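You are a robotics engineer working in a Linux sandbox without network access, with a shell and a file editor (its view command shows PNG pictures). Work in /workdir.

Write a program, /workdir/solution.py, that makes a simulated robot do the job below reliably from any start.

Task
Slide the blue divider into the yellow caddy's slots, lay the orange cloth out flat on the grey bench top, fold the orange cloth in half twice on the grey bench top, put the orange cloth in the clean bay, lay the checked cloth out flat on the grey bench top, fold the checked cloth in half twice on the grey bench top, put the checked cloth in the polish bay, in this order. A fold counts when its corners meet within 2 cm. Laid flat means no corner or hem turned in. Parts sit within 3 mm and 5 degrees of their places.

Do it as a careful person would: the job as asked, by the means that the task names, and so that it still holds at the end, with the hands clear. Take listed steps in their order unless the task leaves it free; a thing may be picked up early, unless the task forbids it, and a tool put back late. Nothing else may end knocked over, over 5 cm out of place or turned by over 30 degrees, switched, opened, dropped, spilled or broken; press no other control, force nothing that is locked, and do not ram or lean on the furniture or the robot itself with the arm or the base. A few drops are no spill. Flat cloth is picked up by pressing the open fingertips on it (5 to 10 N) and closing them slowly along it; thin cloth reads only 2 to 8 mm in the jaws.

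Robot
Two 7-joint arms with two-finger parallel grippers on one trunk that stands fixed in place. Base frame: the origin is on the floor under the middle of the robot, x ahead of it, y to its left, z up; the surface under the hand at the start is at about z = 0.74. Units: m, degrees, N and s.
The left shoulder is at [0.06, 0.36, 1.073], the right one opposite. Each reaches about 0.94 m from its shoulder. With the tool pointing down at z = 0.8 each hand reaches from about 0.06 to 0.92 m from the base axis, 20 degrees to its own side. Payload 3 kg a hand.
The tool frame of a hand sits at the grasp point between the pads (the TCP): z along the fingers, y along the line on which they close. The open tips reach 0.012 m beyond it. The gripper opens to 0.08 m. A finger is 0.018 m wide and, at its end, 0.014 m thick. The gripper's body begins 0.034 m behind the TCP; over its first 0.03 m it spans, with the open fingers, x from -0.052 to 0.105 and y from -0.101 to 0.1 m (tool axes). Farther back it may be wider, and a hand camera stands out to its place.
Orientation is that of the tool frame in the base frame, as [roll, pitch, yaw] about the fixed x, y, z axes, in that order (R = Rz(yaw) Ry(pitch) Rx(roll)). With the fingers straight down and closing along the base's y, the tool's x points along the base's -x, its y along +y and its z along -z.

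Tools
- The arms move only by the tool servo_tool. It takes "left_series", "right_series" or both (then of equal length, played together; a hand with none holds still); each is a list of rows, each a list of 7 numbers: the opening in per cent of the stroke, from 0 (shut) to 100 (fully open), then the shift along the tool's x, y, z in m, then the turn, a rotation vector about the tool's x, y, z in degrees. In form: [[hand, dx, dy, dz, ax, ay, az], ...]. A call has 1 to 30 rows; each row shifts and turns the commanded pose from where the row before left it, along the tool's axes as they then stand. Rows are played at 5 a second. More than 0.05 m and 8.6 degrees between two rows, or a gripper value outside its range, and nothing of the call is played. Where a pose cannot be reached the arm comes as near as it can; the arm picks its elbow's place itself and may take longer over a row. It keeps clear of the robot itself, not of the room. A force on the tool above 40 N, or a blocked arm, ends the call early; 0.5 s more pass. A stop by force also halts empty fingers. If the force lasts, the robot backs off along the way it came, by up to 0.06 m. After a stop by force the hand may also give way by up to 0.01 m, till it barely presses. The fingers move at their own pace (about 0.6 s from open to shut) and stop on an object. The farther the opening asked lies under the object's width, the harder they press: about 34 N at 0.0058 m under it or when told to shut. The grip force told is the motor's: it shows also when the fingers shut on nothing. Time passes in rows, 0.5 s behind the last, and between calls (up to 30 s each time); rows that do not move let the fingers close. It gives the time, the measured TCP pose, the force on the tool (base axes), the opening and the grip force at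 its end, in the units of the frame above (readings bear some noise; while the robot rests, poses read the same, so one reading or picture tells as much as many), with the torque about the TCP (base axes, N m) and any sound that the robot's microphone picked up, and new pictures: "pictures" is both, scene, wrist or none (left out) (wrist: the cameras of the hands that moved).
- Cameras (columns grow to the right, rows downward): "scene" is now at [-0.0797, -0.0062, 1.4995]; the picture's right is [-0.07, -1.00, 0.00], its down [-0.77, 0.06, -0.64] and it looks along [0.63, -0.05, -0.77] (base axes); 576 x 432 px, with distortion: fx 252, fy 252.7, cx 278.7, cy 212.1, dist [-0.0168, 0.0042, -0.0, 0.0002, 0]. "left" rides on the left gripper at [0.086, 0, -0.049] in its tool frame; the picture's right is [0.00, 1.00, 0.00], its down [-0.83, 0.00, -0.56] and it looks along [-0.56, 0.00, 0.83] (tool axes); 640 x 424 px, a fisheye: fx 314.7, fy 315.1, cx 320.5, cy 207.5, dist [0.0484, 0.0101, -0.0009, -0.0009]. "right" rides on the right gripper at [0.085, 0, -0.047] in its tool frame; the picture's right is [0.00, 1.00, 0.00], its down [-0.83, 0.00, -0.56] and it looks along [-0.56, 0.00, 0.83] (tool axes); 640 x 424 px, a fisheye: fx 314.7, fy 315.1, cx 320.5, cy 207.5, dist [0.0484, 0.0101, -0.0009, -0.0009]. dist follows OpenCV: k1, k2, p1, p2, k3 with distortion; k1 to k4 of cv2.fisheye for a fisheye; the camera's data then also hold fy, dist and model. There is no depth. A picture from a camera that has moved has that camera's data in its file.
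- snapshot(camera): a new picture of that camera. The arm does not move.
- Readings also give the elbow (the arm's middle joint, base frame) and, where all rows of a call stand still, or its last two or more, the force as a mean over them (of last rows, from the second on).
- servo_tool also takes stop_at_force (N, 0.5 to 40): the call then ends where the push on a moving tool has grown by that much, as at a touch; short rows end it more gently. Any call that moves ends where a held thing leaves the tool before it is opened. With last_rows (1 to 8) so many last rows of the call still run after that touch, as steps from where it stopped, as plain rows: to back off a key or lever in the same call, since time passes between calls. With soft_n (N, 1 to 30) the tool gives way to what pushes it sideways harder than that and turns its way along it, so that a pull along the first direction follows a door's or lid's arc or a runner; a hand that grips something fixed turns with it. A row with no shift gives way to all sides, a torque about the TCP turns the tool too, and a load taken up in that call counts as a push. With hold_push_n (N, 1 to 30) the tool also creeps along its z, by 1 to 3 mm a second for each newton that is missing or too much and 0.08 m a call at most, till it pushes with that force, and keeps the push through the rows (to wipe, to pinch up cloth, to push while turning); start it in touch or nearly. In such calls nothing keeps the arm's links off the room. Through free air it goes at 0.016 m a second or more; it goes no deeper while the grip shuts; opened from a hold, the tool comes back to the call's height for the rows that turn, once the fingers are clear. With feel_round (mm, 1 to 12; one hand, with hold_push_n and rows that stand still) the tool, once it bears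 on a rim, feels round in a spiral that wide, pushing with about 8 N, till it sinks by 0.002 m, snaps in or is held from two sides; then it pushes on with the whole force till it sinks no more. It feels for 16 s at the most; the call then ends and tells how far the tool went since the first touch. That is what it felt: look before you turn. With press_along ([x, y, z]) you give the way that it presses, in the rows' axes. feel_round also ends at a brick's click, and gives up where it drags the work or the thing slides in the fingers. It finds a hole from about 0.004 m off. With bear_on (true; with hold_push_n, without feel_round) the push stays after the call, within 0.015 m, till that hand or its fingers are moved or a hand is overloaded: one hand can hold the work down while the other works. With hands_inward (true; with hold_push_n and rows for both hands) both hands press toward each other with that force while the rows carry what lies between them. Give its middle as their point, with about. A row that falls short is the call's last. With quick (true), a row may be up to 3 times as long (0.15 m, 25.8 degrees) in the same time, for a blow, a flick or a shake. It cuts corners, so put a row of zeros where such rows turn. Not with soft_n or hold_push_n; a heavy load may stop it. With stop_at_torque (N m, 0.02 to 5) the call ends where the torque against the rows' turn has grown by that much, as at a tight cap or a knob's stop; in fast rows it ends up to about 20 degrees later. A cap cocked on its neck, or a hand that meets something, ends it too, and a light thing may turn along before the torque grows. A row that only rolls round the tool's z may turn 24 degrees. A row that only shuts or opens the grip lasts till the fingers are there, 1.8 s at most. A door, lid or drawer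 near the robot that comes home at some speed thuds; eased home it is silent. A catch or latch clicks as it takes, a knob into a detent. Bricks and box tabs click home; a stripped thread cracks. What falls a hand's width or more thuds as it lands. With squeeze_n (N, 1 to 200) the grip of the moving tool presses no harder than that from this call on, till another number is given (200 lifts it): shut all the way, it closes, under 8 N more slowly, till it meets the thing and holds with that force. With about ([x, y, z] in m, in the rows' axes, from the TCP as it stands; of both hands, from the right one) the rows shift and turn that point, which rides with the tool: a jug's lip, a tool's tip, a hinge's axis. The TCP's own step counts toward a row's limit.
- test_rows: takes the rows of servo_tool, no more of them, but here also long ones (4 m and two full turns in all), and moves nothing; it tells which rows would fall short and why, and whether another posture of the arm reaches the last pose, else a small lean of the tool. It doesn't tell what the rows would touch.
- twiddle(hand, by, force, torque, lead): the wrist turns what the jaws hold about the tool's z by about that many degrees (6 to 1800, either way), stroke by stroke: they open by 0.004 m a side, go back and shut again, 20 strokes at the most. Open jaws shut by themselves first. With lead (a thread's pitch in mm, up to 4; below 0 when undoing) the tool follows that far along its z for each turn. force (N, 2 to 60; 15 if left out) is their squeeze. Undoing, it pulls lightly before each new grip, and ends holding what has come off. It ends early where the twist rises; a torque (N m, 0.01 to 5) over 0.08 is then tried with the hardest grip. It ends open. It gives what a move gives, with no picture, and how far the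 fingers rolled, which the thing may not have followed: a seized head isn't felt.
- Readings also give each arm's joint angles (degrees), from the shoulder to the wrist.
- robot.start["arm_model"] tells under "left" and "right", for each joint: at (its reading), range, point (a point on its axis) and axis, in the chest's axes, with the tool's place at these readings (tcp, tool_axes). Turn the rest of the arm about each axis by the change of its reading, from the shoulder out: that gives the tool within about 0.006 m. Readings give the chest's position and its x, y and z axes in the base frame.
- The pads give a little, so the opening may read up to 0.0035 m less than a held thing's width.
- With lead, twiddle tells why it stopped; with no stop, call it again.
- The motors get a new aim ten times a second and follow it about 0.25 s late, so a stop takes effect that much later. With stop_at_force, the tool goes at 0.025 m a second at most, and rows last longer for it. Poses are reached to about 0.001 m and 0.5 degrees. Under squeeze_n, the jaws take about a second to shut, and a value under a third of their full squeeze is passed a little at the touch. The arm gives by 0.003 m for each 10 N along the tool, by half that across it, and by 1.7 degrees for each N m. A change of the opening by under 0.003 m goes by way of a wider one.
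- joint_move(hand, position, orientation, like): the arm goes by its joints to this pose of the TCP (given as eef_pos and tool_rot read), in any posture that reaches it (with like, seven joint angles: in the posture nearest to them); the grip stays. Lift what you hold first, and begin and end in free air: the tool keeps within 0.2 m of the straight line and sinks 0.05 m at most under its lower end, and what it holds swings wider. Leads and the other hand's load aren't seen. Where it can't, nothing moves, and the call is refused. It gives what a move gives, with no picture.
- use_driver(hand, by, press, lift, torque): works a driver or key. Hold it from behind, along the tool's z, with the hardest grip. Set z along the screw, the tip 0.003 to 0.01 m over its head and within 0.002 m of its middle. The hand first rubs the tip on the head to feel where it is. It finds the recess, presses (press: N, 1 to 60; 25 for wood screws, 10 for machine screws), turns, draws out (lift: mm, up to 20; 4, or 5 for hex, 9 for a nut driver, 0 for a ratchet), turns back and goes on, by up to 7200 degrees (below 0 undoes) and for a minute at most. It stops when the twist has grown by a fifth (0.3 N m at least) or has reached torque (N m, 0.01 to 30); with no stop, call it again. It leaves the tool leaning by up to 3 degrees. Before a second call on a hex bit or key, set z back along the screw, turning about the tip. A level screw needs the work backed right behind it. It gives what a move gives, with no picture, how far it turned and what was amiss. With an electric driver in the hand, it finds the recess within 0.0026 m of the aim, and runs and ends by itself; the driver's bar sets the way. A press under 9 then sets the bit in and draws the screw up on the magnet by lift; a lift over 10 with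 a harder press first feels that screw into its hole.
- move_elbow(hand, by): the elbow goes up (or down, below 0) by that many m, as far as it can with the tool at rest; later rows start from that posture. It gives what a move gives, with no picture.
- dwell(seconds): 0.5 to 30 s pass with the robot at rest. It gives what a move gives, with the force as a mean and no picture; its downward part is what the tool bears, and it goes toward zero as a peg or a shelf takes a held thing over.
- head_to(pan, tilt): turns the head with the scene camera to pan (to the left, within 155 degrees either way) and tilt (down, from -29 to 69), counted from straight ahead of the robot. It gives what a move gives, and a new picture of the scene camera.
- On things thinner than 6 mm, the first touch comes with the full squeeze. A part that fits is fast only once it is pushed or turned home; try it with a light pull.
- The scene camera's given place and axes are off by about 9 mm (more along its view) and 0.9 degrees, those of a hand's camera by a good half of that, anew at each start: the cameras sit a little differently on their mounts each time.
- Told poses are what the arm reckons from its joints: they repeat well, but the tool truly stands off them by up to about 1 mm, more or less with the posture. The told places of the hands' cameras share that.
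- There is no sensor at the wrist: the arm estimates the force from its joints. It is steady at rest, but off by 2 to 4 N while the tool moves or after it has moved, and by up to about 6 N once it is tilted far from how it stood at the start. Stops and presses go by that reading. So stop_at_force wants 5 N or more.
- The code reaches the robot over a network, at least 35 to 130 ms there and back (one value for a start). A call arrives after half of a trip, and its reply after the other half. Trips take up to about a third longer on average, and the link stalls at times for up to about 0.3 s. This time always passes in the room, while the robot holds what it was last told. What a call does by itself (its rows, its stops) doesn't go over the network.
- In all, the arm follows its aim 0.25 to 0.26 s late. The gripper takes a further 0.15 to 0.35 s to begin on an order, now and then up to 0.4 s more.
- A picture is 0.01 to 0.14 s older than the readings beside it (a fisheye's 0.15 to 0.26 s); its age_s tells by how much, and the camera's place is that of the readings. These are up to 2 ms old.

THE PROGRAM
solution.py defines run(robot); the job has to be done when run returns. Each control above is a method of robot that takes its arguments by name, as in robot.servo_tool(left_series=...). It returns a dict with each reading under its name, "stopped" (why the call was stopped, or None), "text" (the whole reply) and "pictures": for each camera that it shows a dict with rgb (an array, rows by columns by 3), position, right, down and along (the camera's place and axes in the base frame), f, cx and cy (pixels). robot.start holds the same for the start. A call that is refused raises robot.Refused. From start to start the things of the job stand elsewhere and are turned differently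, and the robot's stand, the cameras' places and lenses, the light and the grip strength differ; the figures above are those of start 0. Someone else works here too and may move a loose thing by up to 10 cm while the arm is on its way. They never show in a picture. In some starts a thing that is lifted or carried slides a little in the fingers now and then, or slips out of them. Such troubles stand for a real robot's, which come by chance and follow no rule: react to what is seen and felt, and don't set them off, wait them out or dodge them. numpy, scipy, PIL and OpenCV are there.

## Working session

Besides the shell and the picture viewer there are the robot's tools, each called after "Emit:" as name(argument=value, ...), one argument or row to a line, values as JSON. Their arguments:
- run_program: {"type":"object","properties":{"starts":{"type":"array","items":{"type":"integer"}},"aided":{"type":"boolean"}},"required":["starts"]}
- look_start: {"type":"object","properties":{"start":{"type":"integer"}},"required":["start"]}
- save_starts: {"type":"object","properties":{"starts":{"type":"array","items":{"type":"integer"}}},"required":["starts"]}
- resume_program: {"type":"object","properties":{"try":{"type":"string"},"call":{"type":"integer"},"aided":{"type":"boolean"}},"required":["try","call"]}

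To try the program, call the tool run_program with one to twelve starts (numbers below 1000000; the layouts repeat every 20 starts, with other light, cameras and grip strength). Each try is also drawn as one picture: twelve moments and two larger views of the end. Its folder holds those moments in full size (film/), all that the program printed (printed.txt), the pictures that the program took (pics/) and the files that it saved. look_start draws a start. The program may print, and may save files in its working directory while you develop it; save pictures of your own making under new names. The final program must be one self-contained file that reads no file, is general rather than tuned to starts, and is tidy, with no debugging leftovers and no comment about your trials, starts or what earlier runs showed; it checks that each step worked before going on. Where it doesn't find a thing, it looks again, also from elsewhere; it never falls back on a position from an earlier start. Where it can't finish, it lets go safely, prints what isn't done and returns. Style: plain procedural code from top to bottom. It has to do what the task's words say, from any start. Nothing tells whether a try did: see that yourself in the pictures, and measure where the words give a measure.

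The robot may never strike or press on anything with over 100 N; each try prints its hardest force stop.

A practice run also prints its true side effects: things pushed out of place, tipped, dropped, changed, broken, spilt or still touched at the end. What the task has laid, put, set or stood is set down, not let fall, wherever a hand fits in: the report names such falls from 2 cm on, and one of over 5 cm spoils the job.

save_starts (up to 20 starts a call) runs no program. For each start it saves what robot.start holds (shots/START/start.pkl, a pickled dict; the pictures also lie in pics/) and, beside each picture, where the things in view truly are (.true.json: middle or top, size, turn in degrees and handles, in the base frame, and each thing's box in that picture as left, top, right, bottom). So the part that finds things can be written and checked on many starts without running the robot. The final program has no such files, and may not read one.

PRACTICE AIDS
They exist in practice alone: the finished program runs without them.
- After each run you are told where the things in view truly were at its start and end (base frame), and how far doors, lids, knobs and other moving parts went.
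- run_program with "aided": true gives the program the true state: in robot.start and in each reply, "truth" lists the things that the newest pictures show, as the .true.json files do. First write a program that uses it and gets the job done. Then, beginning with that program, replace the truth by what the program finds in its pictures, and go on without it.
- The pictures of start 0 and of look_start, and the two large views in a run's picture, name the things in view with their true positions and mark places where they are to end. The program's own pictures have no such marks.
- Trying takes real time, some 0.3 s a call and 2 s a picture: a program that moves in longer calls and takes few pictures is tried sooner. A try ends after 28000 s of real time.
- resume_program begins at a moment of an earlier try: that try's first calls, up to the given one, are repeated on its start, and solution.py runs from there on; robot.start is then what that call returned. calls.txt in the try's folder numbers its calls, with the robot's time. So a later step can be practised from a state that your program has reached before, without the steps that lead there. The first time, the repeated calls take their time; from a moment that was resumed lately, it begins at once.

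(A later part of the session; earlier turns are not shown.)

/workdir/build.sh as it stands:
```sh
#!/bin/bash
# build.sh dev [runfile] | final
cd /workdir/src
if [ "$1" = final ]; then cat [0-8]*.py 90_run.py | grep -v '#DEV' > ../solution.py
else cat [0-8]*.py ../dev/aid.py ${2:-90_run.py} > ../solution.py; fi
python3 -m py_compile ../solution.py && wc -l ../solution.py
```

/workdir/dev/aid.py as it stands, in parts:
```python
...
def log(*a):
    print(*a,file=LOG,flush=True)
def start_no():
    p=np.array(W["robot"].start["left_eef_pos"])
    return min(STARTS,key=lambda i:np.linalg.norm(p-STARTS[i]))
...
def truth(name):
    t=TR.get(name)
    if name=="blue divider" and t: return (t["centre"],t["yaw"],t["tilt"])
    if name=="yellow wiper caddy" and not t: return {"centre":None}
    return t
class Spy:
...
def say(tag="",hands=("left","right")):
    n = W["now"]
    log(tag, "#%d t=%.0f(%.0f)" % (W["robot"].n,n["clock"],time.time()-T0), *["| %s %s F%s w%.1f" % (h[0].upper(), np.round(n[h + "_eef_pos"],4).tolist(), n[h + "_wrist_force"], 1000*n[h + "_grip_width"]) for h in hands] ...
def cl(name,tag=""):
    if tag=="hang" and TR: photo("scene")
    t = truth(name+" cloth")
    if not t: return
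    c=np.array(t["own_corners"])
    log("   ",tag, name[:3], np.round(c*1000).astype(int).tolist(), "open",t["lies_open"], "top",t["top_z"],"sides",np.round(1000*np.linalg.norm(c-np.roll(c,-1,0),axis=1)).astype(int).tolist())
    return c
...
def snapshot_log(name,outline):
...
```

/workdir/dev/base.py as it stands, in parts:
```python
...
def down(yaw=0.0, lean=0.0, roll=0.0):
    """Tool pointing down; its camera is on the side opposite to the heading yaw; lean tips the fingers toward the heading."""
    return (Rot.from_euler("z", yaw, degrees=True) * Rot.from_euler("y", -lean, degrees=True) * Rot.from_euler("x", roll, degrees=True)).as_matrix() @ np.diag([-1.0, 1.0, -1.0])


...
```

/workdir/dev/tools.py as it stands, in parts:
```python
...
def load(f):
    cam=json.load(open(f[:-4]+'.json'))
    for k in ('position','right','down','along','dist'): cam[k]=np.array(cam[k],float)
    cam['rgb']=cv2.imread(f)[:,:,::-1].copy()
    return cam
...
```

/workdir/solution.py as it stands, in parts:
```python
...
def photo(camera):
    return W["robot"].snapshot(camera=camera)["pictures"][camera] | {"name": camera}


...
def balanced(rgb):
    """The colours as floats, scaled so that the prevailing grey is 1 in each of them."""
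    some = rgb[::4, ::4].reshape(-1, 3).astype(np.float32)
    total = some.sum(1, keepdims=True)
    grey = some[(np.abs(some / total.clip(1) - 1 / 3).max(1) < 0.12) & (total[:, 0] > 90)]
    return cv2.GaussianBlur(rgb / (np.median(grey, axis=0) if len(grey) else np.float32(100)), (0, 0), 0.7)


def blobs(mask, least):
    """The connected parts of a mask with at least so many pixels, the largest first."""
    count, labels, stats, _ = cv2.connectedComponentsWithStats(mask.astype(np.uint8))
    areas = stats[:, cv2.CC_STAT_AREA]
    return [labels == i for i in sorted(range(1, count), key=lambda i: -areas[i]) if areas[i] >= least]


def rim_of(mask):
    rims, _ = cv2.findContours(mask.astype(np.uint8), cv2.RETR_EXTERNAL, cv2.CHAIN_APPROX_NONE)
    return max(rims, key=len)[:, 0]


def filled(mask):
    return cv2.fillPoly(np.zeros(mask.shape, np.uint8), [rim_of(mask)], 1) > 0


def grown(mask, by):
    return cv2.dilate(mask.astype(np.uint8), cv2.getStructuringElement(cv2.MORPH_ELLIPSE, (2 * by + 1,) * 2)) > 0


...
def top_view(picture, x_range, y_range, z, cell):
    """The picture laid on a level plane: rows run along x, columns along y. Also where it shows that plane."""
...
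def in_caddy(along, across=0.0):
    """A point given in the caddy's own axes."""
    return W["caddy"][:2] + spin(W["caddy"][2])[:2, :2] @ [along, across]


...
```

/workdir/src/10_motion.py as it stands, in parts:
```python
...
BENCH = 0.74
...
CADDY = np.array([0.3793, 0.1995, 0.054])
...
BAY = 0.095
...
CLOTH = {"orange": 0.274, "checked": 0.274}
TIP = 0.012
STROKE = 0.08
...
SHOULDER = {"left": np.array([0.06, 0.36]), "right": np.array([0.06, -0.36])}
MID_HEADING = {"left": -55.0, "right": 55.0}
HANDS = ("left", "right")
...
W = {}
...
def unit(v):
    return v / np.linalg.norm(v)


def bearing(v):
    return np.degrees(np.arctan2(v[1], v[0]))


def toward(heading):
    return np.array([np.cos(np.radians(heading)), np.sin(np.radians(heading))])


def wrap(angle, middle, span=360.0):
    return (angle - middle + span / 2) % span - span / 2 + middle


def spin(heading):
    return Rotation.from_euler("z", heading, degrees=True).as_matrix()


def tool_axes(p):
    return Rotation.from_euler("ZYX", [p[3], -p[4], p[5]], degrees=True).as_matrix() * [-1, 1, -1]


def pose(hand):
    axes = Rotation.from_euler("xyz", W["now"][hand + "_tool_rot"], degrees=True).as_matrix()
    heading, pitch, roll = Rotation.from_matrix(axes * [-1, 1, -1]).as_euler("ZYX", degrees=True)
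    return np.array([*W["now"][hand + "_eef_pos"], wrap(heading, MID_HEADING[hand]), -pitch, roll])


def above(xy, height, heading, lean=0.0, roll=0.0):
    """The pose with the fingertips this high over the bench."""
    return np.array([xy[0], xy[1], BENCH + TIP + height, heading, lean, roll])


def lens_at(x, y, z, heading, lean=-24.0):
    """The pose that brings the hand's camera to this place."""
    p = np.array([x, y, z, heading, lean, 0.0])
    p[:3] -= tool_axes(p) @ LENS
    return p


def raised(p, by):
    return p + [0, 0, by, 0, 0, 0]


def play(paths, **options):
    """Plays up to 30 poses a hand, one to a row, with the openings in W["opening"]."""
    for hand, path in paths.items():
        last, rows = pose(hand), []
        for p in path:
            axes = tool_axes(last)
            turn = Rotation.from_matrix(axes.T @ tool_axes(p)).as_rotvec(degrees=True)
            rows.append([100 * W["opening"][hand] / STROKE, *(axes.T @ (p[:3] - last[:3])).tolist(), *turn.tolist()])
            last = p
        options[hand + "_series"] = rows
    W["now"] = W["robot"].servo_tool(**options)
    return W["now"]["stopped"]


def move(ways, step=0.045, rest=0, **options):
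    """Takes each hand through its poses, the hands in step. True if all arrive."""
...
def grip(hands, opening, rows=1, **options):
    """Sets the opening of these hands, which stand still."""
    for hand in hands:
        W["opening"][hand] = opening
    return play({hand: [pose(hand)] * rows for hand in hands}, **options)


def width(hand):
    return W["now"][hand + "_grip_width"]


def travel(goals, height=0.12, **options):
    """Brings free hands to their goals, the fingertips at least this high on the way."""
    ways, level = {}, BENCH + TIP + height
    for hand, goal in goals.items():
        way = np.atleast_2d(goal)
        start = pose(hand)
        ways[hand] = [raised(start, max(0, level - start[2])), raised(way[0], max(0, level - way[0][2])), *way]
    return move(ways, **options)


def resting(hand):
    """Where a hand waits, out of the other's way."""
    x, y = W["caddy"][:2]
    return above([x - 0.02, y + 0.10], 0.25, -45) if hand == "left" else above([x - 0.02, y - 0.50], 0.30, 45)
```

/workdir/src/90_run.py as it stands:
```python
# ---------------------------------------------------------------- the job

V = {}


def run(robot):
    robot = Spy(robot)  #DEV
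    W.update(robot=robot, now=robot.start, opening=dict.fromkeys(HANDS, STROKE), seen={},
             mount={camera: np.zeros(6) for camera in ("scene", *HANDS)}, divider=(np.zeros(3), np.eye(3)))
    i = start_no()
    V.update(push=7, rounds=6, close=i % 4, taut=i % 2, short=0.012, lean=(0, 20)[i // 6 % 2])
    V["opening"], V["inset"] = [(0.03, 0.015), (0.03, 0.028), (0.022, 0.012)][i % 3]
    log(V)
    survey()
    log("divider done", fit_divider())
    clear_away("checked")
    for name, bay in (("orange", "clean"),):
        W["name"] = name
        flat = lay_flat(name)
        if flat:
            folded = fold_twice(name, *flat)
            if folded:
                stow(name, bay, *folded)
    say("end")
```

```bash
cd /workdir && cp src/40_cloth.py dev/old_40_cloth.py && python3 - <<'E'
import re
p='src/10_motion.py'; s=open(p).read()
s=s.replace('''def play(paths, **options):
    """Plays up to 30 poses a hand, one to a row, with the openings in W["opening"]."""
    for hand, path in paths.items():
        last, rows = pose(hand), []
        for p in path:
            axes = tool_axes(last)
            turn = Rotation.from_matrix(axes.T @ tool_axes(p)).as_rotvec(degrees=True)
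            rows.append([100 * W["opening"][hand] / STROKE, *(axes.T @ (p[:3] - last[:3])).tolist(), *turn.tolist()])
            last = p
''','''def play(paths, openings=None, **options):
    """Plays up to 30 poses a hand, one to a row. With no openings for the rows, those in W["opening"] hold."""
    for hand, path in paths.items():
        last, rows = pose(hand), []
        for i, p in enumerate(path):
            if openings is not None:
                W["opening"][hand] = float(openings[i])
            axes = tool_axes(last)
            turn = Rotation.from_matrix(axes.T @ tool_axes(p)).as_rotvec(degrees=True)
            rows.append([100 * W["opening"][hand] / STROKE, *(axes.T @ (p[:3] - last[:3])).tolist(), *turn.tolist()])
            last = p
''')
s=s.replace('''def travel(goals, height=0.12, **options):
    """Brings free hands to their goals, the fingertips at least this high on the way."""
    ways, level = {}, BENCH + TIP + height
    for hand, goal in goals.items():
''','''def straighten(hand):
    """Swings the elbow back over the line from the shoulder to the hand, away from the wall."""
    p, q = pose(hand), W["now"][hand + "_joint angles"]
    aim = bearing(p[:2] - SHOULDER[hand])
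    like = [aim, q[1], 0.0, q[3], 0.0, q[5], aim - p[3]]
    log("   straighten", hand, q)  #DEV
    try:
        W["now"] = W["robot"].joint_move(hand=hand, position=p[:3].tolist(), orientation=W["now"][hand + "_tool_rot"], like=[float(a) for a in like])
    except W["robot"].Refused:
        log("   REFUSED")  #DEV
        pass


def travel(goals, height=0.10, **options):
    """Brings free hands to their goals, the fingertips at least this high on the way."""
    ways, level = {}, BENCH + TIP + height
    for hand, goal in goals.items():
        if abs(W["now"][hand + "_joint angles"][2]) > {"left": 40, "right": 12}[hand]:
            move({hand: raised(pose(hand), max(0, level - pose(hand)[2]))})
            straighten(hand)
''')
s=s.replace('''def resting(hand):
    """Where a hand waits, out of the other's way."""
    x, y = W["caddy"][:2]
    return above([x - 0.02, y + 0.10], 0.25, -45) if hand == "left" else above([x - 0.02, y - 0.50], 0.30, 45)
''','''def resting(hand):
    """Where a hand waits, out of the other's way."""
    y = W["caddy"][1]
    return above([0.50, y + 0.02], 0.20, -70) if hand == "left" else above([0.54, y - 0.52], 0.22, 45)
''')
open(p,'w').write(s)
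E
cat > src/40_cloth.py <<'E'
# ---------------------------------------------------------------- cloths in pictures

def cloth_in(picture, name):
    """The cloth's outline on the bench as points 4 mm apart, and whether all of it shows."""
    cell, x0, y0 = 0.002, W["front"] - 0.02, W["wall"] + 0.004
    view, clear = top_view(picture, (x0, x0 + 0.70), (y0, W["caddy"][1] + 0.25), BENCH + 0.003, cell)
    tone = cv2.GaussianBlur(balanced(view), (0, 0), 0.6)
    red, green, blue = np.moveaxis(tone / (tone.mean(2, keepdims=True) + 0.03), 2, 0)
    orange = (red - green > 0.42) & (green > 0.9 * blue)
    if name == "orange":
        mask = orange & (green < 0.66 * red)
    else:
        squares = clear & (green - red > 0.10) & (green - blue > 0.06)
        foreign = grown(orange | (green - blue > 0.45) | (blue - green > 0.2), 3)
        mask = (green - blue > 0.045) & grown(squares, 16) & ~foreign
    mask = cv2.morphologyEx((mask & clear).astype(np.uint8), cv2.MORPH_OPEN, np.ones((3, 3), np.uint8))
    parts = blobs(mask, 600)
    if not parts:
        return None, False
    part = filled(parts[0])
    rim = rim_of(part)[:, ::-1] * cell + [x0, y0]
    rim = np.mean([np.roll(rim, k, 0) for k in (-1, 0, 1)], axis=0)
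    run = np.concatenate([[0], np.cumsum(np.linalg.norm(np.diff(rim, axis=0), axis=1))])
    even = np.arange(0, run[-1], 0.004)
    return np.column_stack([np.interp(even, run, rim[:, k]) for k in (0, 1)]), not (grown(part, 3) & ~clear).any()


def area_of(outline):
    return cv2.contourArea(outline.astype(np.float32))


def centre_of(outline):
    m = cv2.moments(outline.astype(np.float32))
    return np.array([m["m10"], m["m01"]]) / m["m00"]


def depth_in(outline, points):
    """How far each point lies inside the outline."""
    ring = outline.astype(np.float32)
    return np.array([cv2.pointPolygonTest(ring, (float(x), float(y)), True) for x, y in points])


def look_at(name):
    """The cloth's outline, seen from above by the right hand; None if it is nowhere to be seen."""
    W["opening"].update(left=STROKE, right=STROKE)
    middle = np.array([W["front"] + 0.22, W["caddy"][1] - 0.37])
    places = [middle + d for d in ([0, 0], [0.15, -0.12], [0.15, 0.15], [-0.05, 0.28])]
    spot, outline = W["seen"].get(name, middle), None
    for _ in range(6):
        spot = np.clip(spot, [0.46, W["wall"] + 0.24], [0.70, W["caddy"][1] - 0.20])
        travel({"left": resting("left"), "right": lens_at(*spot, 1.2, 0)}, rest=2)
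        W["picture"] = photo("right")
        outline, whole = cloth_in(W["picture"], name)
        if outline is None:
            if not places:
                return None
            spot = places.pop(0)
            continue
        W["seen"][name] = spot = (outline.min(0) + outline.max(0)) / 2
        if whole:
            break
    snapshot_log(name, outline)  #DEV
    return outline


def rectangle_around(outline, size):
    """The corners of the rectangle of this size whose sides run along most of the outline.

    They come as far left, far right, near right, near left; size is (along x, along y).
    """
    best = (-np.inf, None)
    for heading in np.arange(-45, 45, 1.0):
        axes = spin(heading)[:2, :2]
        points = outline @ axes
        low, high = np.percentile(points, [3, 97], axis=0)
        options = np.array([low + size / 2, (low + high) / 2, high - size / 2])
        for middle in ([a, b] for a in options[:, 0] for b in options[:, 1]):
            outside = (np.abs(points - middle) - size / 2).max(1)
            score = np.exp(-(outside / 0.006) ** 2).sum() - (outside > 0.012).sum()
            if score > best[0]:
                best = (score, (middle + np.array([[1, 1], [1, -1], [-1, -1], [-1, 1]]) * size / 2) @ axes.T)
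    return best[1]


def nearest(outline, points):
    return outline[np.linalg.norm(outline[None] - points[:, None], axis=2).argmin(1)]


def own_corners(outline, corners):
    """The outline's points that stand out farthest toward the rectangle's corners."""
    outward = corners - corners.mean(0)
    return outline[(outward @ outline.T).argmax(1)]


def shortfall(outline, corners):
    """How far the outline stays from the rectangle at its corners, and at worst along its sides."""
    sides = np.vstack([a + np.linspace(0.1, 0.9, 17)[:, None] * (b - a) for a, b in zip(corners, np.roll(corners, -1, 0))])
    return np.linalg.norm(nearest(outline, corners) - corners, axis=1), np.linalg.norm(nearest(outline, sides) - sides, axis=1).max()


def tips_of(outline, trail):
    """The outline's tips, each with a guess (0 to 1) whether it is a corner of the cloth.

    What hung lowest is a corner, so the tips that lie farthest along the trail of the last laying count most.
    """
    before, after = np.roll(outline, 6, 0) - outline, np.roll(outline, -6, 0) - outline
    angle = np.abs(wrap(bearing(before.T) - bearing(after.T), 0))
    hull = cv2.convexHull(outline.astype(np.float32))[:, 0]
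    sharpest = angle <= np.min([np.roll(angle, k) for k in range(-5, 6)], axis=0)
    tips = []
    for i in np.flatnonzero(sharpest & (angle < 155) & (depth_in(hull, outline) < 0.008)):
        likely = 0.45 * np.clip((130 - angle[i]) / 35, 0, 1)
        if trail is not None:
            likely += 0.55 * np.clip(1 - ((outline - outline[i]) @ trail).max() / 0.10, 0, 1)
        tips.append((outline[i], likely))
    return tips


# ---------------------------------------------------------------- handling cloth
# A hold is (place, heading, lean); holds come in a dict by hand.

def free_at(hand, xy, heading, lean=0.0):
    """Whether the hand reaches the bench there, clear of the wall and the caddy."""
    reach = np.linalg.norm(xy - 0.2 * np.sin(np.radians(lean)) * toward(heading) - SHOULDER[hand])
    if not 0.30 < reach < 0.78 or abs(heading - MID_HEADING[hand]) > 125 or xy[0] < W["front"] + 0.025:
        return False
    body = [[a, b] for a in (-0.12, -0.03, 0.052) for b in (-0.10, -0.05, 0, 0.05, 0.10) if a > -0.1 or abs(b) < 0.06]
    body = xy + np.array(body) @ spin(heading)[:2, :2].T
    from_caddy = np.abs((body - W["caddy"][:2]) @ spin(W["caddy"][2])[:2, :2]) - CADDY[:2] / 2
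    return body[:, 1].min() > W["wall"] + 0.015 and from_caddy.max(1).min() > 0.003


def lean_for(gap):
    """How far the left hand leans to keep its wrist off the right one's, with the fingers this far apart."""
    return np.degrees(np.arcsin(np.clip((0.21 - gap) / 0.2, 0, 1)))


def spot_near(outline, tip, heading, opening):
    """The place nearest to a tip of the cloth at which both open fingertips stand on it."""
    grid = tip + np.mgrid[-0.045:0.046:0.003, -0.045:0.046:0.003].reshape(2, -1).T
    finger = (opening / 2 + 0.007) * toward(heading + 90)
    lack = 4 * (V["side"] - depth_in(outline, grid)).clip(0) + sum(V["both"] * (V["flap"] - depth_in(outline, grid + s * finger)).clip(0) for s in (-1, 1))
    return grid[np.argmin(np.linalg.norm(grid - tip, axis=1) + lack)]


def pair_holds(left, right):
    """Holds for both hands at these places, the fingers closing across the line between them; None if out of reach."""
    heading, gap = bearing(right - left), np.linalg.norm(right - left)
    holds = {"left": (left, heading, lean_for(gap)), "right": (right, heading + 180, 0.0)}
    fine = gap > 0.125 and -150 < heading < -30 and left[1] - right[1] > 0.10
    return holds if fine and all(free_at(hand, *holds[hand]) for hand in HANDS) else None


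def tip_holds(outline, a, b):
    left, right = (a, b) if a[1] > b[1] else (b, a)
    return pair_holds(*(spot_near(outline, tip, bearing(right - left), V["opening"]) for tip in (left, right)))


def held(hands):
    return all(width(hand) > 0.0006 for hand in hands)


def pinch(holds, opening, push=8):
    """Presses the open fingertips on the cloth and closes them along it. True if each hand has some."""
    for hand in holds:
        W["opening"][hand] = opening
    ways = {hand: [above(xy, height, *turn) for height in (0.08, 0.025)] for hand, (xy, *turn) in holds.items()}
    if not travel({hand: ways.get(hand, resting(hand)) for hand in HANDS}, height=0.08):
        return False
    empty = list(holds)
    for wider in (0.0, 0.012):
        for hand in empty:
            W["opening"][hand] = min(opening + wider, STROKE)
        move({hand: above(holds[hand][0], 0.007, *holds[hand][1:]) for hand in empty}, step=0.009, rest=3 if wider else 0)
        grip(empty, min(opening + wider, STROKE), rows=4, hold_push_n=push)
        say("touch", empty)  #DEV
        grip(empty, 0.0, rows=2, hold_push_n=push, squeeze_n=V["squeeze"])
        say("pinch", empty)  #DEV
        empty = [hand for hand in holds if not held([hand])]
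        if not empty:
            return True
        move({hand: raised(pose(hand), 0.01) for hand in empty})
    let_go(holds)
    return False


def let_go(hands, opening=0.035):
    grip(hands, opening)
    move({hand: raised(pose(hand), 0.05) for hand in hands}, step=0.02)


def unpinch(hands, way):
    """Presses the pinched place down and draws its pleat out as the fingers open."""
    grip(hands, 0.0, rows=3, hold_push_n=V["press"])
    say("pressed", hands)  #DEV
    if V["pics"]: photo("right")  #DEV
    steps = np.arange(1, 10) / 9
    paths = {hand: [pose(hand) + [*(t * V["draw"] * way), 0, 0, 0, 0] for t in steps] for hand in hands}
    play(paths, np.minimum(1, steps * 1.5) * (V["opening"] + V["more"]), hold_push_n=V["press"])
    say("drawn", hands)  #DEV
    if V["pics"]: photo("right")  #DEV
    move({hand: raised(pose(hand), 0.04) for hand in hands}, step=0.015)


def lay(holds, start, end, length, tilt=0.0):
    """Lays down cloth that hangs this long, the holds counted from a point that goes from start to end.

    The hands sink slowly at first, so that the cloth's foot is brushed backward and does not turn under.
    With tilt the fingers point back at first, which makes for a longer run.
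    """
    way, ways = unit(end - start), {}
    past = 1 + V["back"] / np.linalg.norm(end - start)
    course = [(0, length + 0.02), (0.35, 0.82 * length), (0.65, 0.55 * length), (0.9, 0.25 * length), (past, 0.028), (1, 0.006)]
    for hand, (offset, heading, lean) in holds.items():
        roll = -tilt * way @ toward(heading + 90)
        ways[hand] = [above(start + t * (end - start) + offset, height, heading, lean, roll * max(0, 1 - t / 0.9)) for t, height in course]
    ready = move({hand: [raised(ways[hand][0], 0.015), ways[hand][0]] for hand in holds}, rest=2)
    say("hung", holds)  #DEV
    if V["pics"]: cl(W["name"], "hang")  #DEV
    laid = move({hand: ways[hand][1:] for hand in holds}, step=V["speed"])
    if not laid:
        move({hand: above(pose(hand)[:2], 0.01, *holds[hand][1:]) for hand in holds}, step=0.02, stop_at_force=15)
    return ready and laid and held(holds)


def limit_x(hand, y, reach):
    """The x at which a hand at this y is so far from its shoulder."""
    return SHOULDER[hand][0] + np.sqrt(reach ** 2 - (y - SHOULDER[hand][1]) ** 2)


def abreast(gap):
    """Holds for both hands side by side, counted from the left one."""
    return {"left": (np.zeros(2), -90.0, lean_for(gap)), "right": (np.array([0, -gap]), 90.0, 0.0)}


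def lift(holds, at, height):
    """Lifts what the hands have pinched and brings them to these holds, counted from a point."""
    return move({hand: [raised(pose(hand), min(height, 0.10)), above(at + offset, height, *turn)] for hand, (offset, *turn) in holds.items()}, step=0.035)


def spread(name, holds, centre, length):
    """Lifts the cloth with both hands, draws it taut and lays it down again. Gives the direction in which it trails."""
    if not pinch(holds, V["opening"]):
        return None
    left, right = holds["left"][0], holds["right"][0]
    lead = np.array([-np.sign(toward(holds["left"][1] + 90) @ (centre - left)), 0])
    gap, y = np.linalg.norm(left - right), W["caddy"][1] - 0.235
    if lift(abreast(gap), np.array([0.56, y]), length) and held(HANDS):
        move({"right": above([0.56, y - max(gap, 0.35)], length, 90)}, step=0.004, stop_at_force=6)
        gap = y - pose("right")[1] - 0.003
        say("taut %.3f" % gap)  #DEV
    near, far = max(limit_x("right", y - gap, 0.34), W["front"] + 0.06), min(limit_x("left", y, 0.765), 0.72)
    start, end = (limit_x("right", y - gap, 0.40) - 0.13, far) if lead[0] > 0 else (min(far + 0.11, near + 0.46), near)
    if lay(abreast(gap), np.array([start, y]), np.array([end, y]), length, 40):
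        unpinch(HANDS, lead)
    else:
        let_go(HANDS)
    W["seen"][name] = np.array([end, y - gap / 2]) - 0.11 * lead
    return -lead


def draw_out(name, outline, tips):
    """Lets the cloth hang from one of its tips and draws it out on the bench. Gives the direction in which it trails."""
    centre = centre_of(outline)
    for tip in tips:
        across = bearing(centre - tip)
        for heading in sorted((wrap(across + turn, 55) for turn in (0, 180, 90, -90)), key=lambda h: abs(h - 20)):
            spot = spot_near(outline, tip, heading, V["opening"])
            if free_at("right", spot, heading):
                log("draw", np.round(spot, 3), round(heading))  #DEV
                if not pinch({"right": (spot, heading, 0.0)}, V["opening"] + 0.005):
                    return None
                holds, start, end = {"right": (np.zeros(2), 0.0, 0.0)}, np.array([0.55, W["wall"] + 0.14]), np.array([0.55, W["caddy"][1] - 0.215])
                lift(holds, (spot + start) / 2, 0.30)
                lay(holds, start, end, 0.35)
                let_go(["right"])
                W["seen"][name] = end - [0, 0.15]
                return unit(start - end)
    return None


def clear_away(name):
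    """Moves this cloth to the far right, out of the space in which the other one is folded."""
    goal = np.array([0.77, W["wall"] + 0.10])
    for _ in range(3):
        outline = look_at(name)
        if outline is None or not ((outline[:, 0] < 0.78) & (outline[:, 1] > W["wall"] + 0.25)).any():
            return
        spot = np.clip(centre_of(outline), [0, W["wall"] + 0.125], [0.81, 1])
        if pinch({"right": (spot, 0.0, 0.0)}, 0.06):
            move({"right": [above(spot, 0.19, 0), above(goal, 0.19, -80), above(goal, 0.035, -80)]})
            let_go(["right"])
            W["seen"][name] = goal


def best_holds(outline, side, trail, doubt):
    """Holds at the two tips that are most likely the ends of one hem; with doubt, chance has a part in the choice."""
    tips, pairs = tips_of(outline, trail), []
    for i, (a, likely_a) in enumerate(tips):
        for b, likely_b in tips[:i]:
            apart, beside = np.linalg.norm(a - b), (outline - a) @ toward(bearing(b - a) + 90)
            score = likely_a + likely_b + 5 * min(apart, side) - 15 * max(0, apart - side - 0.015) - 12 * min(beside.max(), -beside.min())
            pairs.append((score + doubt * W["chance"].normal(), a, b))
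    for score, a, b in sorted(pairs, key=lambda pair: -pair[0])[:6]:
        holds = tip_holds(outline, a, b) if score > 0.9 else None
        if holds:
            log("pair score %.2f" % score, np.round(a, 3), np.round(b, 3), "off true", off_true([a, b]))  #DEV
            return holds
    return None


def hem_holds(outline, corners, lacking):
    """Holds at the hem of a nearly flat cloth whose corners lie best."""
    tips = own_corners(outline, corners)
    for i in sorted(range(4), key=lambda i: lacking[i] + lacking[i - 1]):
        holds = tip_holds(outline, tips[i], tips[i - 1])
        if holds:
            log("hem", (i - 1) % 4, i)  #DEV
            return holds
    return None


def crease_holds(corners):
    """Holds for both hands at the middles of the left and the right hem."""
    left, right = (corners[0] + corners[3]) / 2, (corners[1] + corners[2]) / 2
    return pair_holds(left + 0.018 * unit(right - left), right + 0.018 * unit(left - right))


def lay_flat(name):
    """Spreads the cloth until it lies flat where both hands can fold it. Gives its corners."""
    side, trail, best, stalled = CLOTH[name], None, 0.0, 0
    for turn in range(V["rounds"] + 1):
        outline = look_at(name)
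        if outline is None:
            return None
        corners = rectangle_around(outline, np.full(2, side))
        at_corners, at_sides = shortfall(outline, corners)
        share = area_of(outline) / side ** 2
        log("state", name, turn, "share %.2f" % share, "corners", np.round(at_corners * 1000), "sides %.0f" % (at_sides * 1000), "true", off_true(corners), "open", truth(name + " cloth")["lies_open"])  #DEV
        if at_corners.max() < V["flat"] and at_sides < 0.011 and share > 0.94 and crease_holds(corners) and again():
            return corners
        if turn == V["rounds"] or late():  #DEV
            return corners if share > 0.88 and crease_holds(corners) else None  #DEV
        stalled = 0 if share > best + 0.03 else stalled + 1
        best = max(best, share)
        vary(share)  #DEV
        if share > 0.8:
            holds = hem_holds(outline, corners, at_corners + 0.005 * W["chance"].random(4))
        else:
            holds = best_holds(outline, side, trail, 0.2 * stalled) if stalled < 4 else None
        if holds:
            trail = spread(name, holds, centre_of(outline), 0.25 if share > 0.8 else 0.30)
        else:
            tips = sorted(tips_of(outline, trail), key=lambda tip: -tip[1] + 0.3 * W["chance"].normal())
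            trail, best, stalled = draw_out(name, outline, [tip for tip, _ in tips]), 0.0, 0
    return None


def fold_first(name, corners):
    """Lifts the flat cloth along its middle, so that it hangs in two halves, and lays it down. Gives its corners."""
    side, holds = CLOTH[name], crease_holds(corners)
    if not pinch(holds, 0.05):
        return None
    gap, y = np.linalg.norm(holds["left"][0] - holds["right"][0]), W["caddy"][1] - 0.235
    end = max(limit_x("right", y - gap, 0.38), W["front"] + 0.10)
    move({hand: raised(pose(hand), side / 2) for hand in HANDS}, step=0.02)
    lay(abreast(gap), np.array([end + 0.22, y]), np.array([end, y]), side / 2 - 0.012)
    let_go(HANDS, 0.03)
    W["seen"][name] = np.array([end + side / 4, y - gap / 2])
    return folded(name, np.array([side / 2, side]))


def folded(name, size):
    """The corners of the cloth if it lies as a rectangle of this size."""
    outline = look_at(name)
    if outline is None:
        return None
    corners = rectangle_around(outline, size)
    at_corners, at_sides = shortfall(outline, corners)
    log("FOLDED", np.round(size, 2), "corners", np.round(at_corners * 1000), "sides %.0f" % (at_sides * 1000), "rect", np.round(cv2.minAreaRect(outline.astype(np.float32))[1], 3), "PAIRS", pairs(name))  #DEV
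    return corners if at_corners.max() < 0.025 and depth_in(corners, outline).min() > -0.025 else None


def fold_second(name, corners):
    """Lifts the halved cloth across its middle and lays it down. Gives its corners."""
    side, way = CLOTH[name], unit(corners[0] - corners[1])
    vary2()  #DEV
    middle = corners.mean(0) + V["toward hems"] * unit(corners[0] - corners[3])
    if not pinch({"right": (middle, bearing(way) - 90, 0.0)}, V["opening2"], V["push2"]):
        return None
    photo("right"); cl(name, "gathered")  #DEV
    end = np.array([0.52, W["caddy"][1] - 0.26])
    move({"right": raised(pose("right"), side / 2)}, step=0.02)
    V["pics"] = True  #DEV
    lay({"right": (np.zeros(2), 0.0, 0.0)}, end - [0, 0.21], end, side / 2 - V["opening2"] / 2 + 0.012)
    let_go(["right"], 0.03)
    W["seen"][name] = end - [0, side / 4]
    return folded(name, np.full(2, side / 2))


def stow(name, bay, corners):
    """Takes the folded cloth by its crease and lays it into its bay."""
    way = unit(corners[0] - corners[1])
    spot = (corners[0] + corners[3]) / 2 - V["inset3"] * way
    if not pinch({"left": (spot, bearing(way) - 90, 0.0)}, 0.06):
        return False
    photo("left")  #DEV
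    heading, length, along = W["caddy"][2], CLOTH[name] / 2 - 0.02, W["bay"][bay]
    move({"left": [raised(pose("left"), length + 0.08), above(in_caddy(along, -0.07), length + 0.08, heading)]}, step=0.03, rest=2)
    cl(name, "hang")  #DEV
    course = [(-0.07, length + 0.015), (-0.02, 0.78 * length), (0.025, 0.5 * length), (0.05, 0.03)]
    move({"left": [above(in_caddy(along, across), height, heading) for across, height in course]}, step=0.015)
    say("in bay", ["left"])  #DEV
    grip(["left"], 0.03)
    move({"left": raised(pose("left"), 0.10)}, step=0.02)
    W["opening"]["left"] = STROKE
    travel({"left": lens_at(*in_caddy(along), 1.08, 0)}, rest=2)
    photo("left"); cl(name, "stowed"); log("STOWED", pairs(name))  #DEV
    return True


E
cat >> dev/aid.py <<'E'
def tr(name=None):
    return np.array(truth((name or W["name"])+" cloth")["own_corners"])
def off_true(points):
    if not truth(W["name"]+" cloth"): return None
    return np.round(1000*np.linalg.norm(tr()[None,:,:2]-np.array(points)[:,None],axis=2).min(1))
def pairs(name):
    if not truth(name+" cloth"): return None
    t=tr(name); return np.round(np.sort([np.linalg.norm(p-q) for k,p in enumerate(t) for q in t[:k]])*1000)
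E
sed -i 's|"elb %.2f" % n\["right_elbow"\]\[1\])|"elb %.2f" % (n["right_elbow"][1]-W.get("wall",0)), np.round(n["right_joint angles"]).astype(int).tolist())|' dev/aid.py
cat > dev/x9.py <<'E'
import random
V = dict(opening=0.04, side=0.014, flap=0.005, both=1.25, squeeze=30, press=8, draw=0.035, more=0.004, back=0.005, speed=0.035, pics=False, rounds=12, flat=0.012, inset3=0.025)
RND=random.Random()
def late(): return W["now"]["clock"]>V["until"]
def again():
    V["flats"]+=1
    return V["flats"]>=2
def vary(share):
    V.update(opening=RND.choice([0.04,0.04,0.05]),flap=RND.choice([0.004,0.012]),draw=RND.choice([0.03,0.045]),more=RND.choice([0.0,0.012]),back=RND.choice([0.0,0.012]),squeeze=RND.choice([12,30]),press=8,both=1.25,pics=share>0.8 and RND.random()<0.3)
    if share<0.8 and V["J"]: V.update(both=0,opening=0.05)
    log("VARIANT",{k:V[k] for k in ("opening","flap","draw","more","back","squeeze","both")})
def vary2():
    V["n2"]+=1
    V["opening2"],V["push2"],V["toward hems"]=[(0.06,8,0),(0.08,8,0),(0.07,18,0),(0.07,8,0.025),(0.07,8,-0.025),(0.07,4,0)][V["n2"]%6]; V["squeeze"]=30
    log("VARIANT2",V["opening2"],V["push2"],V["toward hems"])
def run(robot):
    robot=Spy(robot)
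    W.update(robot=robot, now=robot.start, opening=dict.fromkeys(HANDS, STROKE), seen={}, chance=np.random.default_rng(1),
             mount={camera: np.zeros(6) for camera in ("scene", *HANDS)}, divider=(np.zeros(3), np.eye(3)))
    i=start_no(); RND.seed(i); V.update(J=i%2,n2=i//2,inset3=(0.015,0.03)[i//2%2])
    survey()
    W["name"]="checked"; clear_away("checked")
    for name,bay,until in (("orange","clean",400),("checked","polish",780)):
        W["name"]=name; V.update(until=until,flats=0)
        corners=lay_flat(name)
        V.update(back=0,pics=False,squeeze=30)
        if corners is not None: corners=fold_first(name,corners)
        if corners is not None: corners=fold_second(name,corners)
        if corners is not None: stow(name,bay,corners)
        elif name=="orange":
            o=look_at(name); c=centre_of(o)
            if pinch({"left":(c,-45.0,0.0)},0.07):
                g=in_caddy(BAY); move({"left":[above(c,0.26,-45),above(g,0.26,0),above(g,0.05,0)]}); let_go(["left"])
    say("end")
E
./build.sh dev ../dev/x9.py && cat > dev/fake.py <<'E'
# dry run against a kinematic stand-in with recorded pictures, to catch coding errors
import sys,os,pickle,glob,copy
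os.chdir('/tmp'); src=open('/workdir/solution.py').read(); G={}; exec(compile(src,'solution.py','exec'),G)
import numpy as np; from scipy.spatial.transform import Rotation as R
start=pickle.load(open('/workdir/shots/4/start.pkl','rb'))
looks=[pickle.load(open(f,'rb')) for f in sorted(glob.glob('/workdir/runs/007_start4/top*.pkl'))]
class Robot:
    class Refused(Exception): pass
    def __init__(s): s.start=start; s.now={k:v for k,v in start.items() if k!='pictures'}; s.k=0
    def servo_tool(s,**kw):
        n=dict(s.now)
        for h in ('left','right'):
            rows=kw.get(h+'_series')
            if not rows: continue
            assert len(rows)<=30
            p=np.array(n[h+'_eef_pos']); r=R.from_euler('xyz',n[h+'_tool_rot'],degrees=True)
            for row in rows:
                assert 0<=row[0]<=100 and np.linalg.norm(row[1:4])<=0.05 and np.linalg.norm(row[4:])<=8.6,row
                p=p+r.apply(row[1:4]); r=r*R.from_rotvec(row[4:],degrees=True)
            n[h+'_eef_pos']=p.tolist(); n[h+'_tool_rot']=r.as_euler('xyz',degrees=True).tolist(); n[h+'_grip_width']=max(0.003,rows[-1][0]*0.0008)
        n['clock']+=len(rows or kw['left_series'])*0.2+0.6; s.now=n; return n
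    def joint_move(s,**kw): return s.now
    def snapshot(s,camera): return dict(pictures={camera:s.pic},truth=s.truth)
rb=Robot(); W=G['W']; seq=[int(a) for a in sys.argv[1:]]
def survey(): W.update({k:looks[0]['W'][k] for k in ('front','wall','caddy','mount')},bay=dict(clean=.095,polish=-.095)); return True
G['survey']=survey; G['fit_divider']=lambda:True; old=G['look_at']
def look_at(name):
    D=looks[seq.pop(0)-1] if seq else sys.exit('ran out of looks'); rb.pic=D['W']['picture']; rb.truth=[D['truth']]; return old(name)
G['look_at']=look_at
if 'V' in G: G['V'].update(flat=0.03); G['again']=lambda:True
G['run'](rb)
E
OMP_NUM_THREADS=1 python3 dev/fake.py 1 2 2 3 5 6 7 6 6 9 10 1 1; grep -v "^touch\|^pinch\|^look\|seen" /tmp/log.txt | cut -c1-200 | head -60
```

```text
1110 ../solution.py
state orange 0 share 0.30 corners [113. 180. 129.  26.] sides 163 true [155. 180. 164.  28.] open 0.3
VARIANT {'opening': 0.04, 'flap': 0.012, 'draw': 0.03, 'more': 0.012, 'back': 0.012, 'squeeze': 12, 'both': 1.25}
draw [ 0.498 -0.271] -24
hung #29 t=42(1) | R [0.55, -0.452, 1.122] F[0.0, 0.0, 0.0] w3.0 elb 0.25 [7, 7, 5, 122, -1, 51, 12]
state orange 1 share 0.69 corners [ 4. 20. 59. 56.] sides 54 true [ 9. 36. 62. 55.] open 0.7
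VARIANT {'opening': 0.04, 'flap': 0.004, 'draw': 0.03, 'more': 0.012, 'back': 0.012, 'squeeze': 12, 'both': 1.25}
pair score 2.63 [0.626 0.   ] [ 0.626 -0.261] off true [ 4. 22.]
taut 0.347 #41 t=70(1) | L [0.56, -0.0347, 1.052] F[0.0, 0.0, 0.0] w3.0 | R [0.56, -0.3847, 1.052] F[0.0, 0.0, 0.0] w3.0 elb 0.25 [7, 7, 5, 122, -1, 51, 12]
hung #42 t=73(1) | L [0.3294, -0.0347, 1.072] F[0.0, 0.0, 0.0] w3.0 | R [0.3294, -0.3817, 1.072] F[0.0, 0.0, 0.0] w3.0 elb 0.25 [7, 7, 5, 122, -1, 51, 12]
pressed #44 t=78(1) | L [0.7153, -0.0347, 0.758] F[0.0, 0.0, 0.0] w3.0 | R [0.7153, -0.3817, 0.758] F[0.0, 0.0, 0.0] w3.0 elb 0.25 [7, 7, 5, 122, -1, 51, 12]
drawn #45 t=80(1) | L [0.7453, -0.0347, 0.758] F[0.0, 0.0, 0.0] w52.0 | R [0.7453, -0.3817, 0.758] F[0.0, 0.0, 0.0] w52.0 elb 0.25 [7, 7, 5, 122, -1, 51, 12]
state orange 2 share 0.90 corners [ 4. 13. 22. 36.] sides 25 true [ 2. 10. 18. 31.] open 0.92
VARIANT {'opening': 0.04, 'flap': 0.012, 'draw': 0.045, 'more': 0.0, 'back': 0.0, 'squeeze': 30, 'both': 1.25}
hem 2 3
taut 0.347 #55 t=105(1) | L [0.56, -0.0347, 1.002] F[0.0, 0.0, 0.0] w3.0 | R [0.56, -0.3847, 1.002] F[0.0, 0.0, 0.0] w3.0 elb 0.25 [7, 7, 5, 122, -1, 51, 12]
hung #56 t=107(1) | L [0.8253, -0.0347, 1.022] F[0.0, 0.0, 0.0] w3.0 | R [0.8253, -0.3817, 1.022] F[0.0, 0.0, 0.0] w3.0 elb 0.25 [7, 7, 5, 122, -1, 51, 12]
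    hang ora [[328, -254, 741], [346, -22, 741], [598, 2, 747], [590, -273, 741]] open 0.92 top 0.76 sides [233, 253, 275, 263]
pressed #59 t=113(1) | L [0.3993, -0.0347, 0.758] F[0.0, 0.0, 0.0] w3.0 | R [0.3993, -0.3817, 0.758] F[0.0, 0.0, 0.0] w3.0 elb 0.25 [7, 7, 5, 122, -1, 51, 12]
drawn #61 t=115(1) | L [0.3543, -0.0347, 0.758] F[0.0, 0.0, 0.0] w40.0 | R [0.3543, -0.3817, 0.758] F[0.0, 0.0, 0.0] w40.0 elb 0.25 [7, 7, 5, 122, -1, 51, 12]
state orange 3 share 0.95 corners [17. 24.  6.  8.] sides 12 true [14. 33.  2.  5.] open 0.96
VARIANT {'opening': 0.04, 'flap': 0.012, 'draw': 0.045, 'more': 0.0, 'back': 0.0, 'squeeze': 30, 'both': 1.25}
draw [ 0.628 -0.024] 46
hung #71 t=133(1) | R [0.55, -0.452, 1.122] F[0.0, 0.0, 0.0] w3.0 elb 0.25 [7, 7, 5, 122, -1, 51, 12]
    hang ora [[395, -264, 743], [394, 3, 747], [655, 1, 749], [639, -250, 741]] open 0.96 top 0.757 sides [267, 261, 252, 244]
state orange 4 share 0.94 corners [ 8. 15. 24. 15.] sides 18 true [ 4. 10. 23. 15.] open 0.95
VARIANT {'opening': 0.05, 'flap': 0.012, 'draw': 0.03, 'more': 0.012, 'back': 0.012, 'squeeze': 12, 'both': 1.25}
draw [ 0.372 -0.234] 51
hung #83 t=153(2) | R [0.55, -0.452, 1.122] F[0.0, 0.0, 0.0] w3.0 elb 0.25 [7, 7, 5, 122, -1, 51, 12]
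    hang ora [[344, -268, 741], [327, -4, 754], [587, 7, 747], [586, -259, 741]] open 0.95 top 0.757 sides [265, 260, 266, 242]
state orange 5 share 0.95 corners [17. 24.  6.  8.] sides 12 true [14. 33.  2.  5.] open 0.96
VARIANT {'opening': 0.04, 'flap': 0.012, 'draw': 0.03, 'more': 0.012, 'back': 0.0, 'squeeze': 30, 'both': 1.25}
draw [ 0.425 -0.23 ] 46
hung #95 t=174(2) | R [0.55, -0.452, 1.122] F[0.0, 0.0, 0.0] w3.0 elb 0.25 [7, 7, 5, 122, -1, 51, 12]
state orange 6 share 0.95 corners [17. 24.  6.  8.] sides 12 true [14. 33.  2.  5.] open 0.96
VARIANT {'opening': 0.04, 'flap': 0.004, 'draw': 0.045, 'more': 0.012, 'back': 0.012, 'squeeze': 30, 'both': 1.25}
draw [ 0.416 -0.239] 46
hung #106 t=195(2) | R [0.55, -0.452, 1.122] F[0.0, 0.0, 0.0] w3.0 elb 0.25 [7, 7, 5, 122, -1, 51, 12]
state orange 7 share 0.48 corners [144. 142.   2.   2.] sides 142 true [141. 139. 133. 130.] open 0.51
VARIANT {'opening': 0.04, 'flap': 0.012, 'draw': 0.045, 'more': 0.0, 'back': 0.0, 'squeeze': 12, 'both': 1.25}
draw [ 0.439 -0.241] -25
hung #117 t=215(2) | R [0.55, -0.452, 1.122] F[0.0, 0.0, 0.0] w3.0 elb 0.25 [7, 7, 5, 122, -1, 51, 12]
state orange 8 share 0.26 corners [  4. 144. 195. 125.] sides 176 true [  1. 266. 352. 227.] open 0.25
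VARIANT {'opening': 0.04, 'flap': 0.012, 'draw': 0.045, 'more': 0.012, 'back': 0.0, 'squeeze': 12, 'both': 1.25}
draw [ 0.443 -0.171] 44
hung #128 t=236(2) | R [0.55, -0.452, 1.122] F[0.0, 0.0, 0.0] w3.0 elb 0.25 [7, 7, 5, 122, -1, 51, 12]
state orange 9 share 0.30 corners [123.  18. 115. 181.] sides 164 true [ 37. 310. 397. 243.] open 0.25
VARIANT {'opening': 0.04, 'flap': 0.012, 'draw': 0.03, 'more': 0.012, 'back': 0.012, 'squeeze': 12, 'both': 1.25}
draw [ 0.514 -0.362] 36
hung #149 t=264(3) | R [0.55, -0.452, 1.122] F[0.0, 0.0, 0.0] w3.0 elb 0.25 [7, 7, 5, 122, -1, 51, 12]
state orange 10 share 0.30 corners [123.  18. 115. 181.] sides 164 true [ 37. 310. 397. 243.] open 0.25
VARIANT {'opening': 0.04, 'flap': 0.012, 'draw': 0.045, 'more': 0.0, 'back': 0.012, 'squeeze': 12, 'both': 1.25}
draw [ 0.514 -0.362] 36
hung #170 t=293(3) | R [0.55, -0.452, 1.122] F[0.0, 0.0, 0.0] w3.0 elb 0.25 [7, 7, 5, 122, -1, 51, 12]ran out of looks
```

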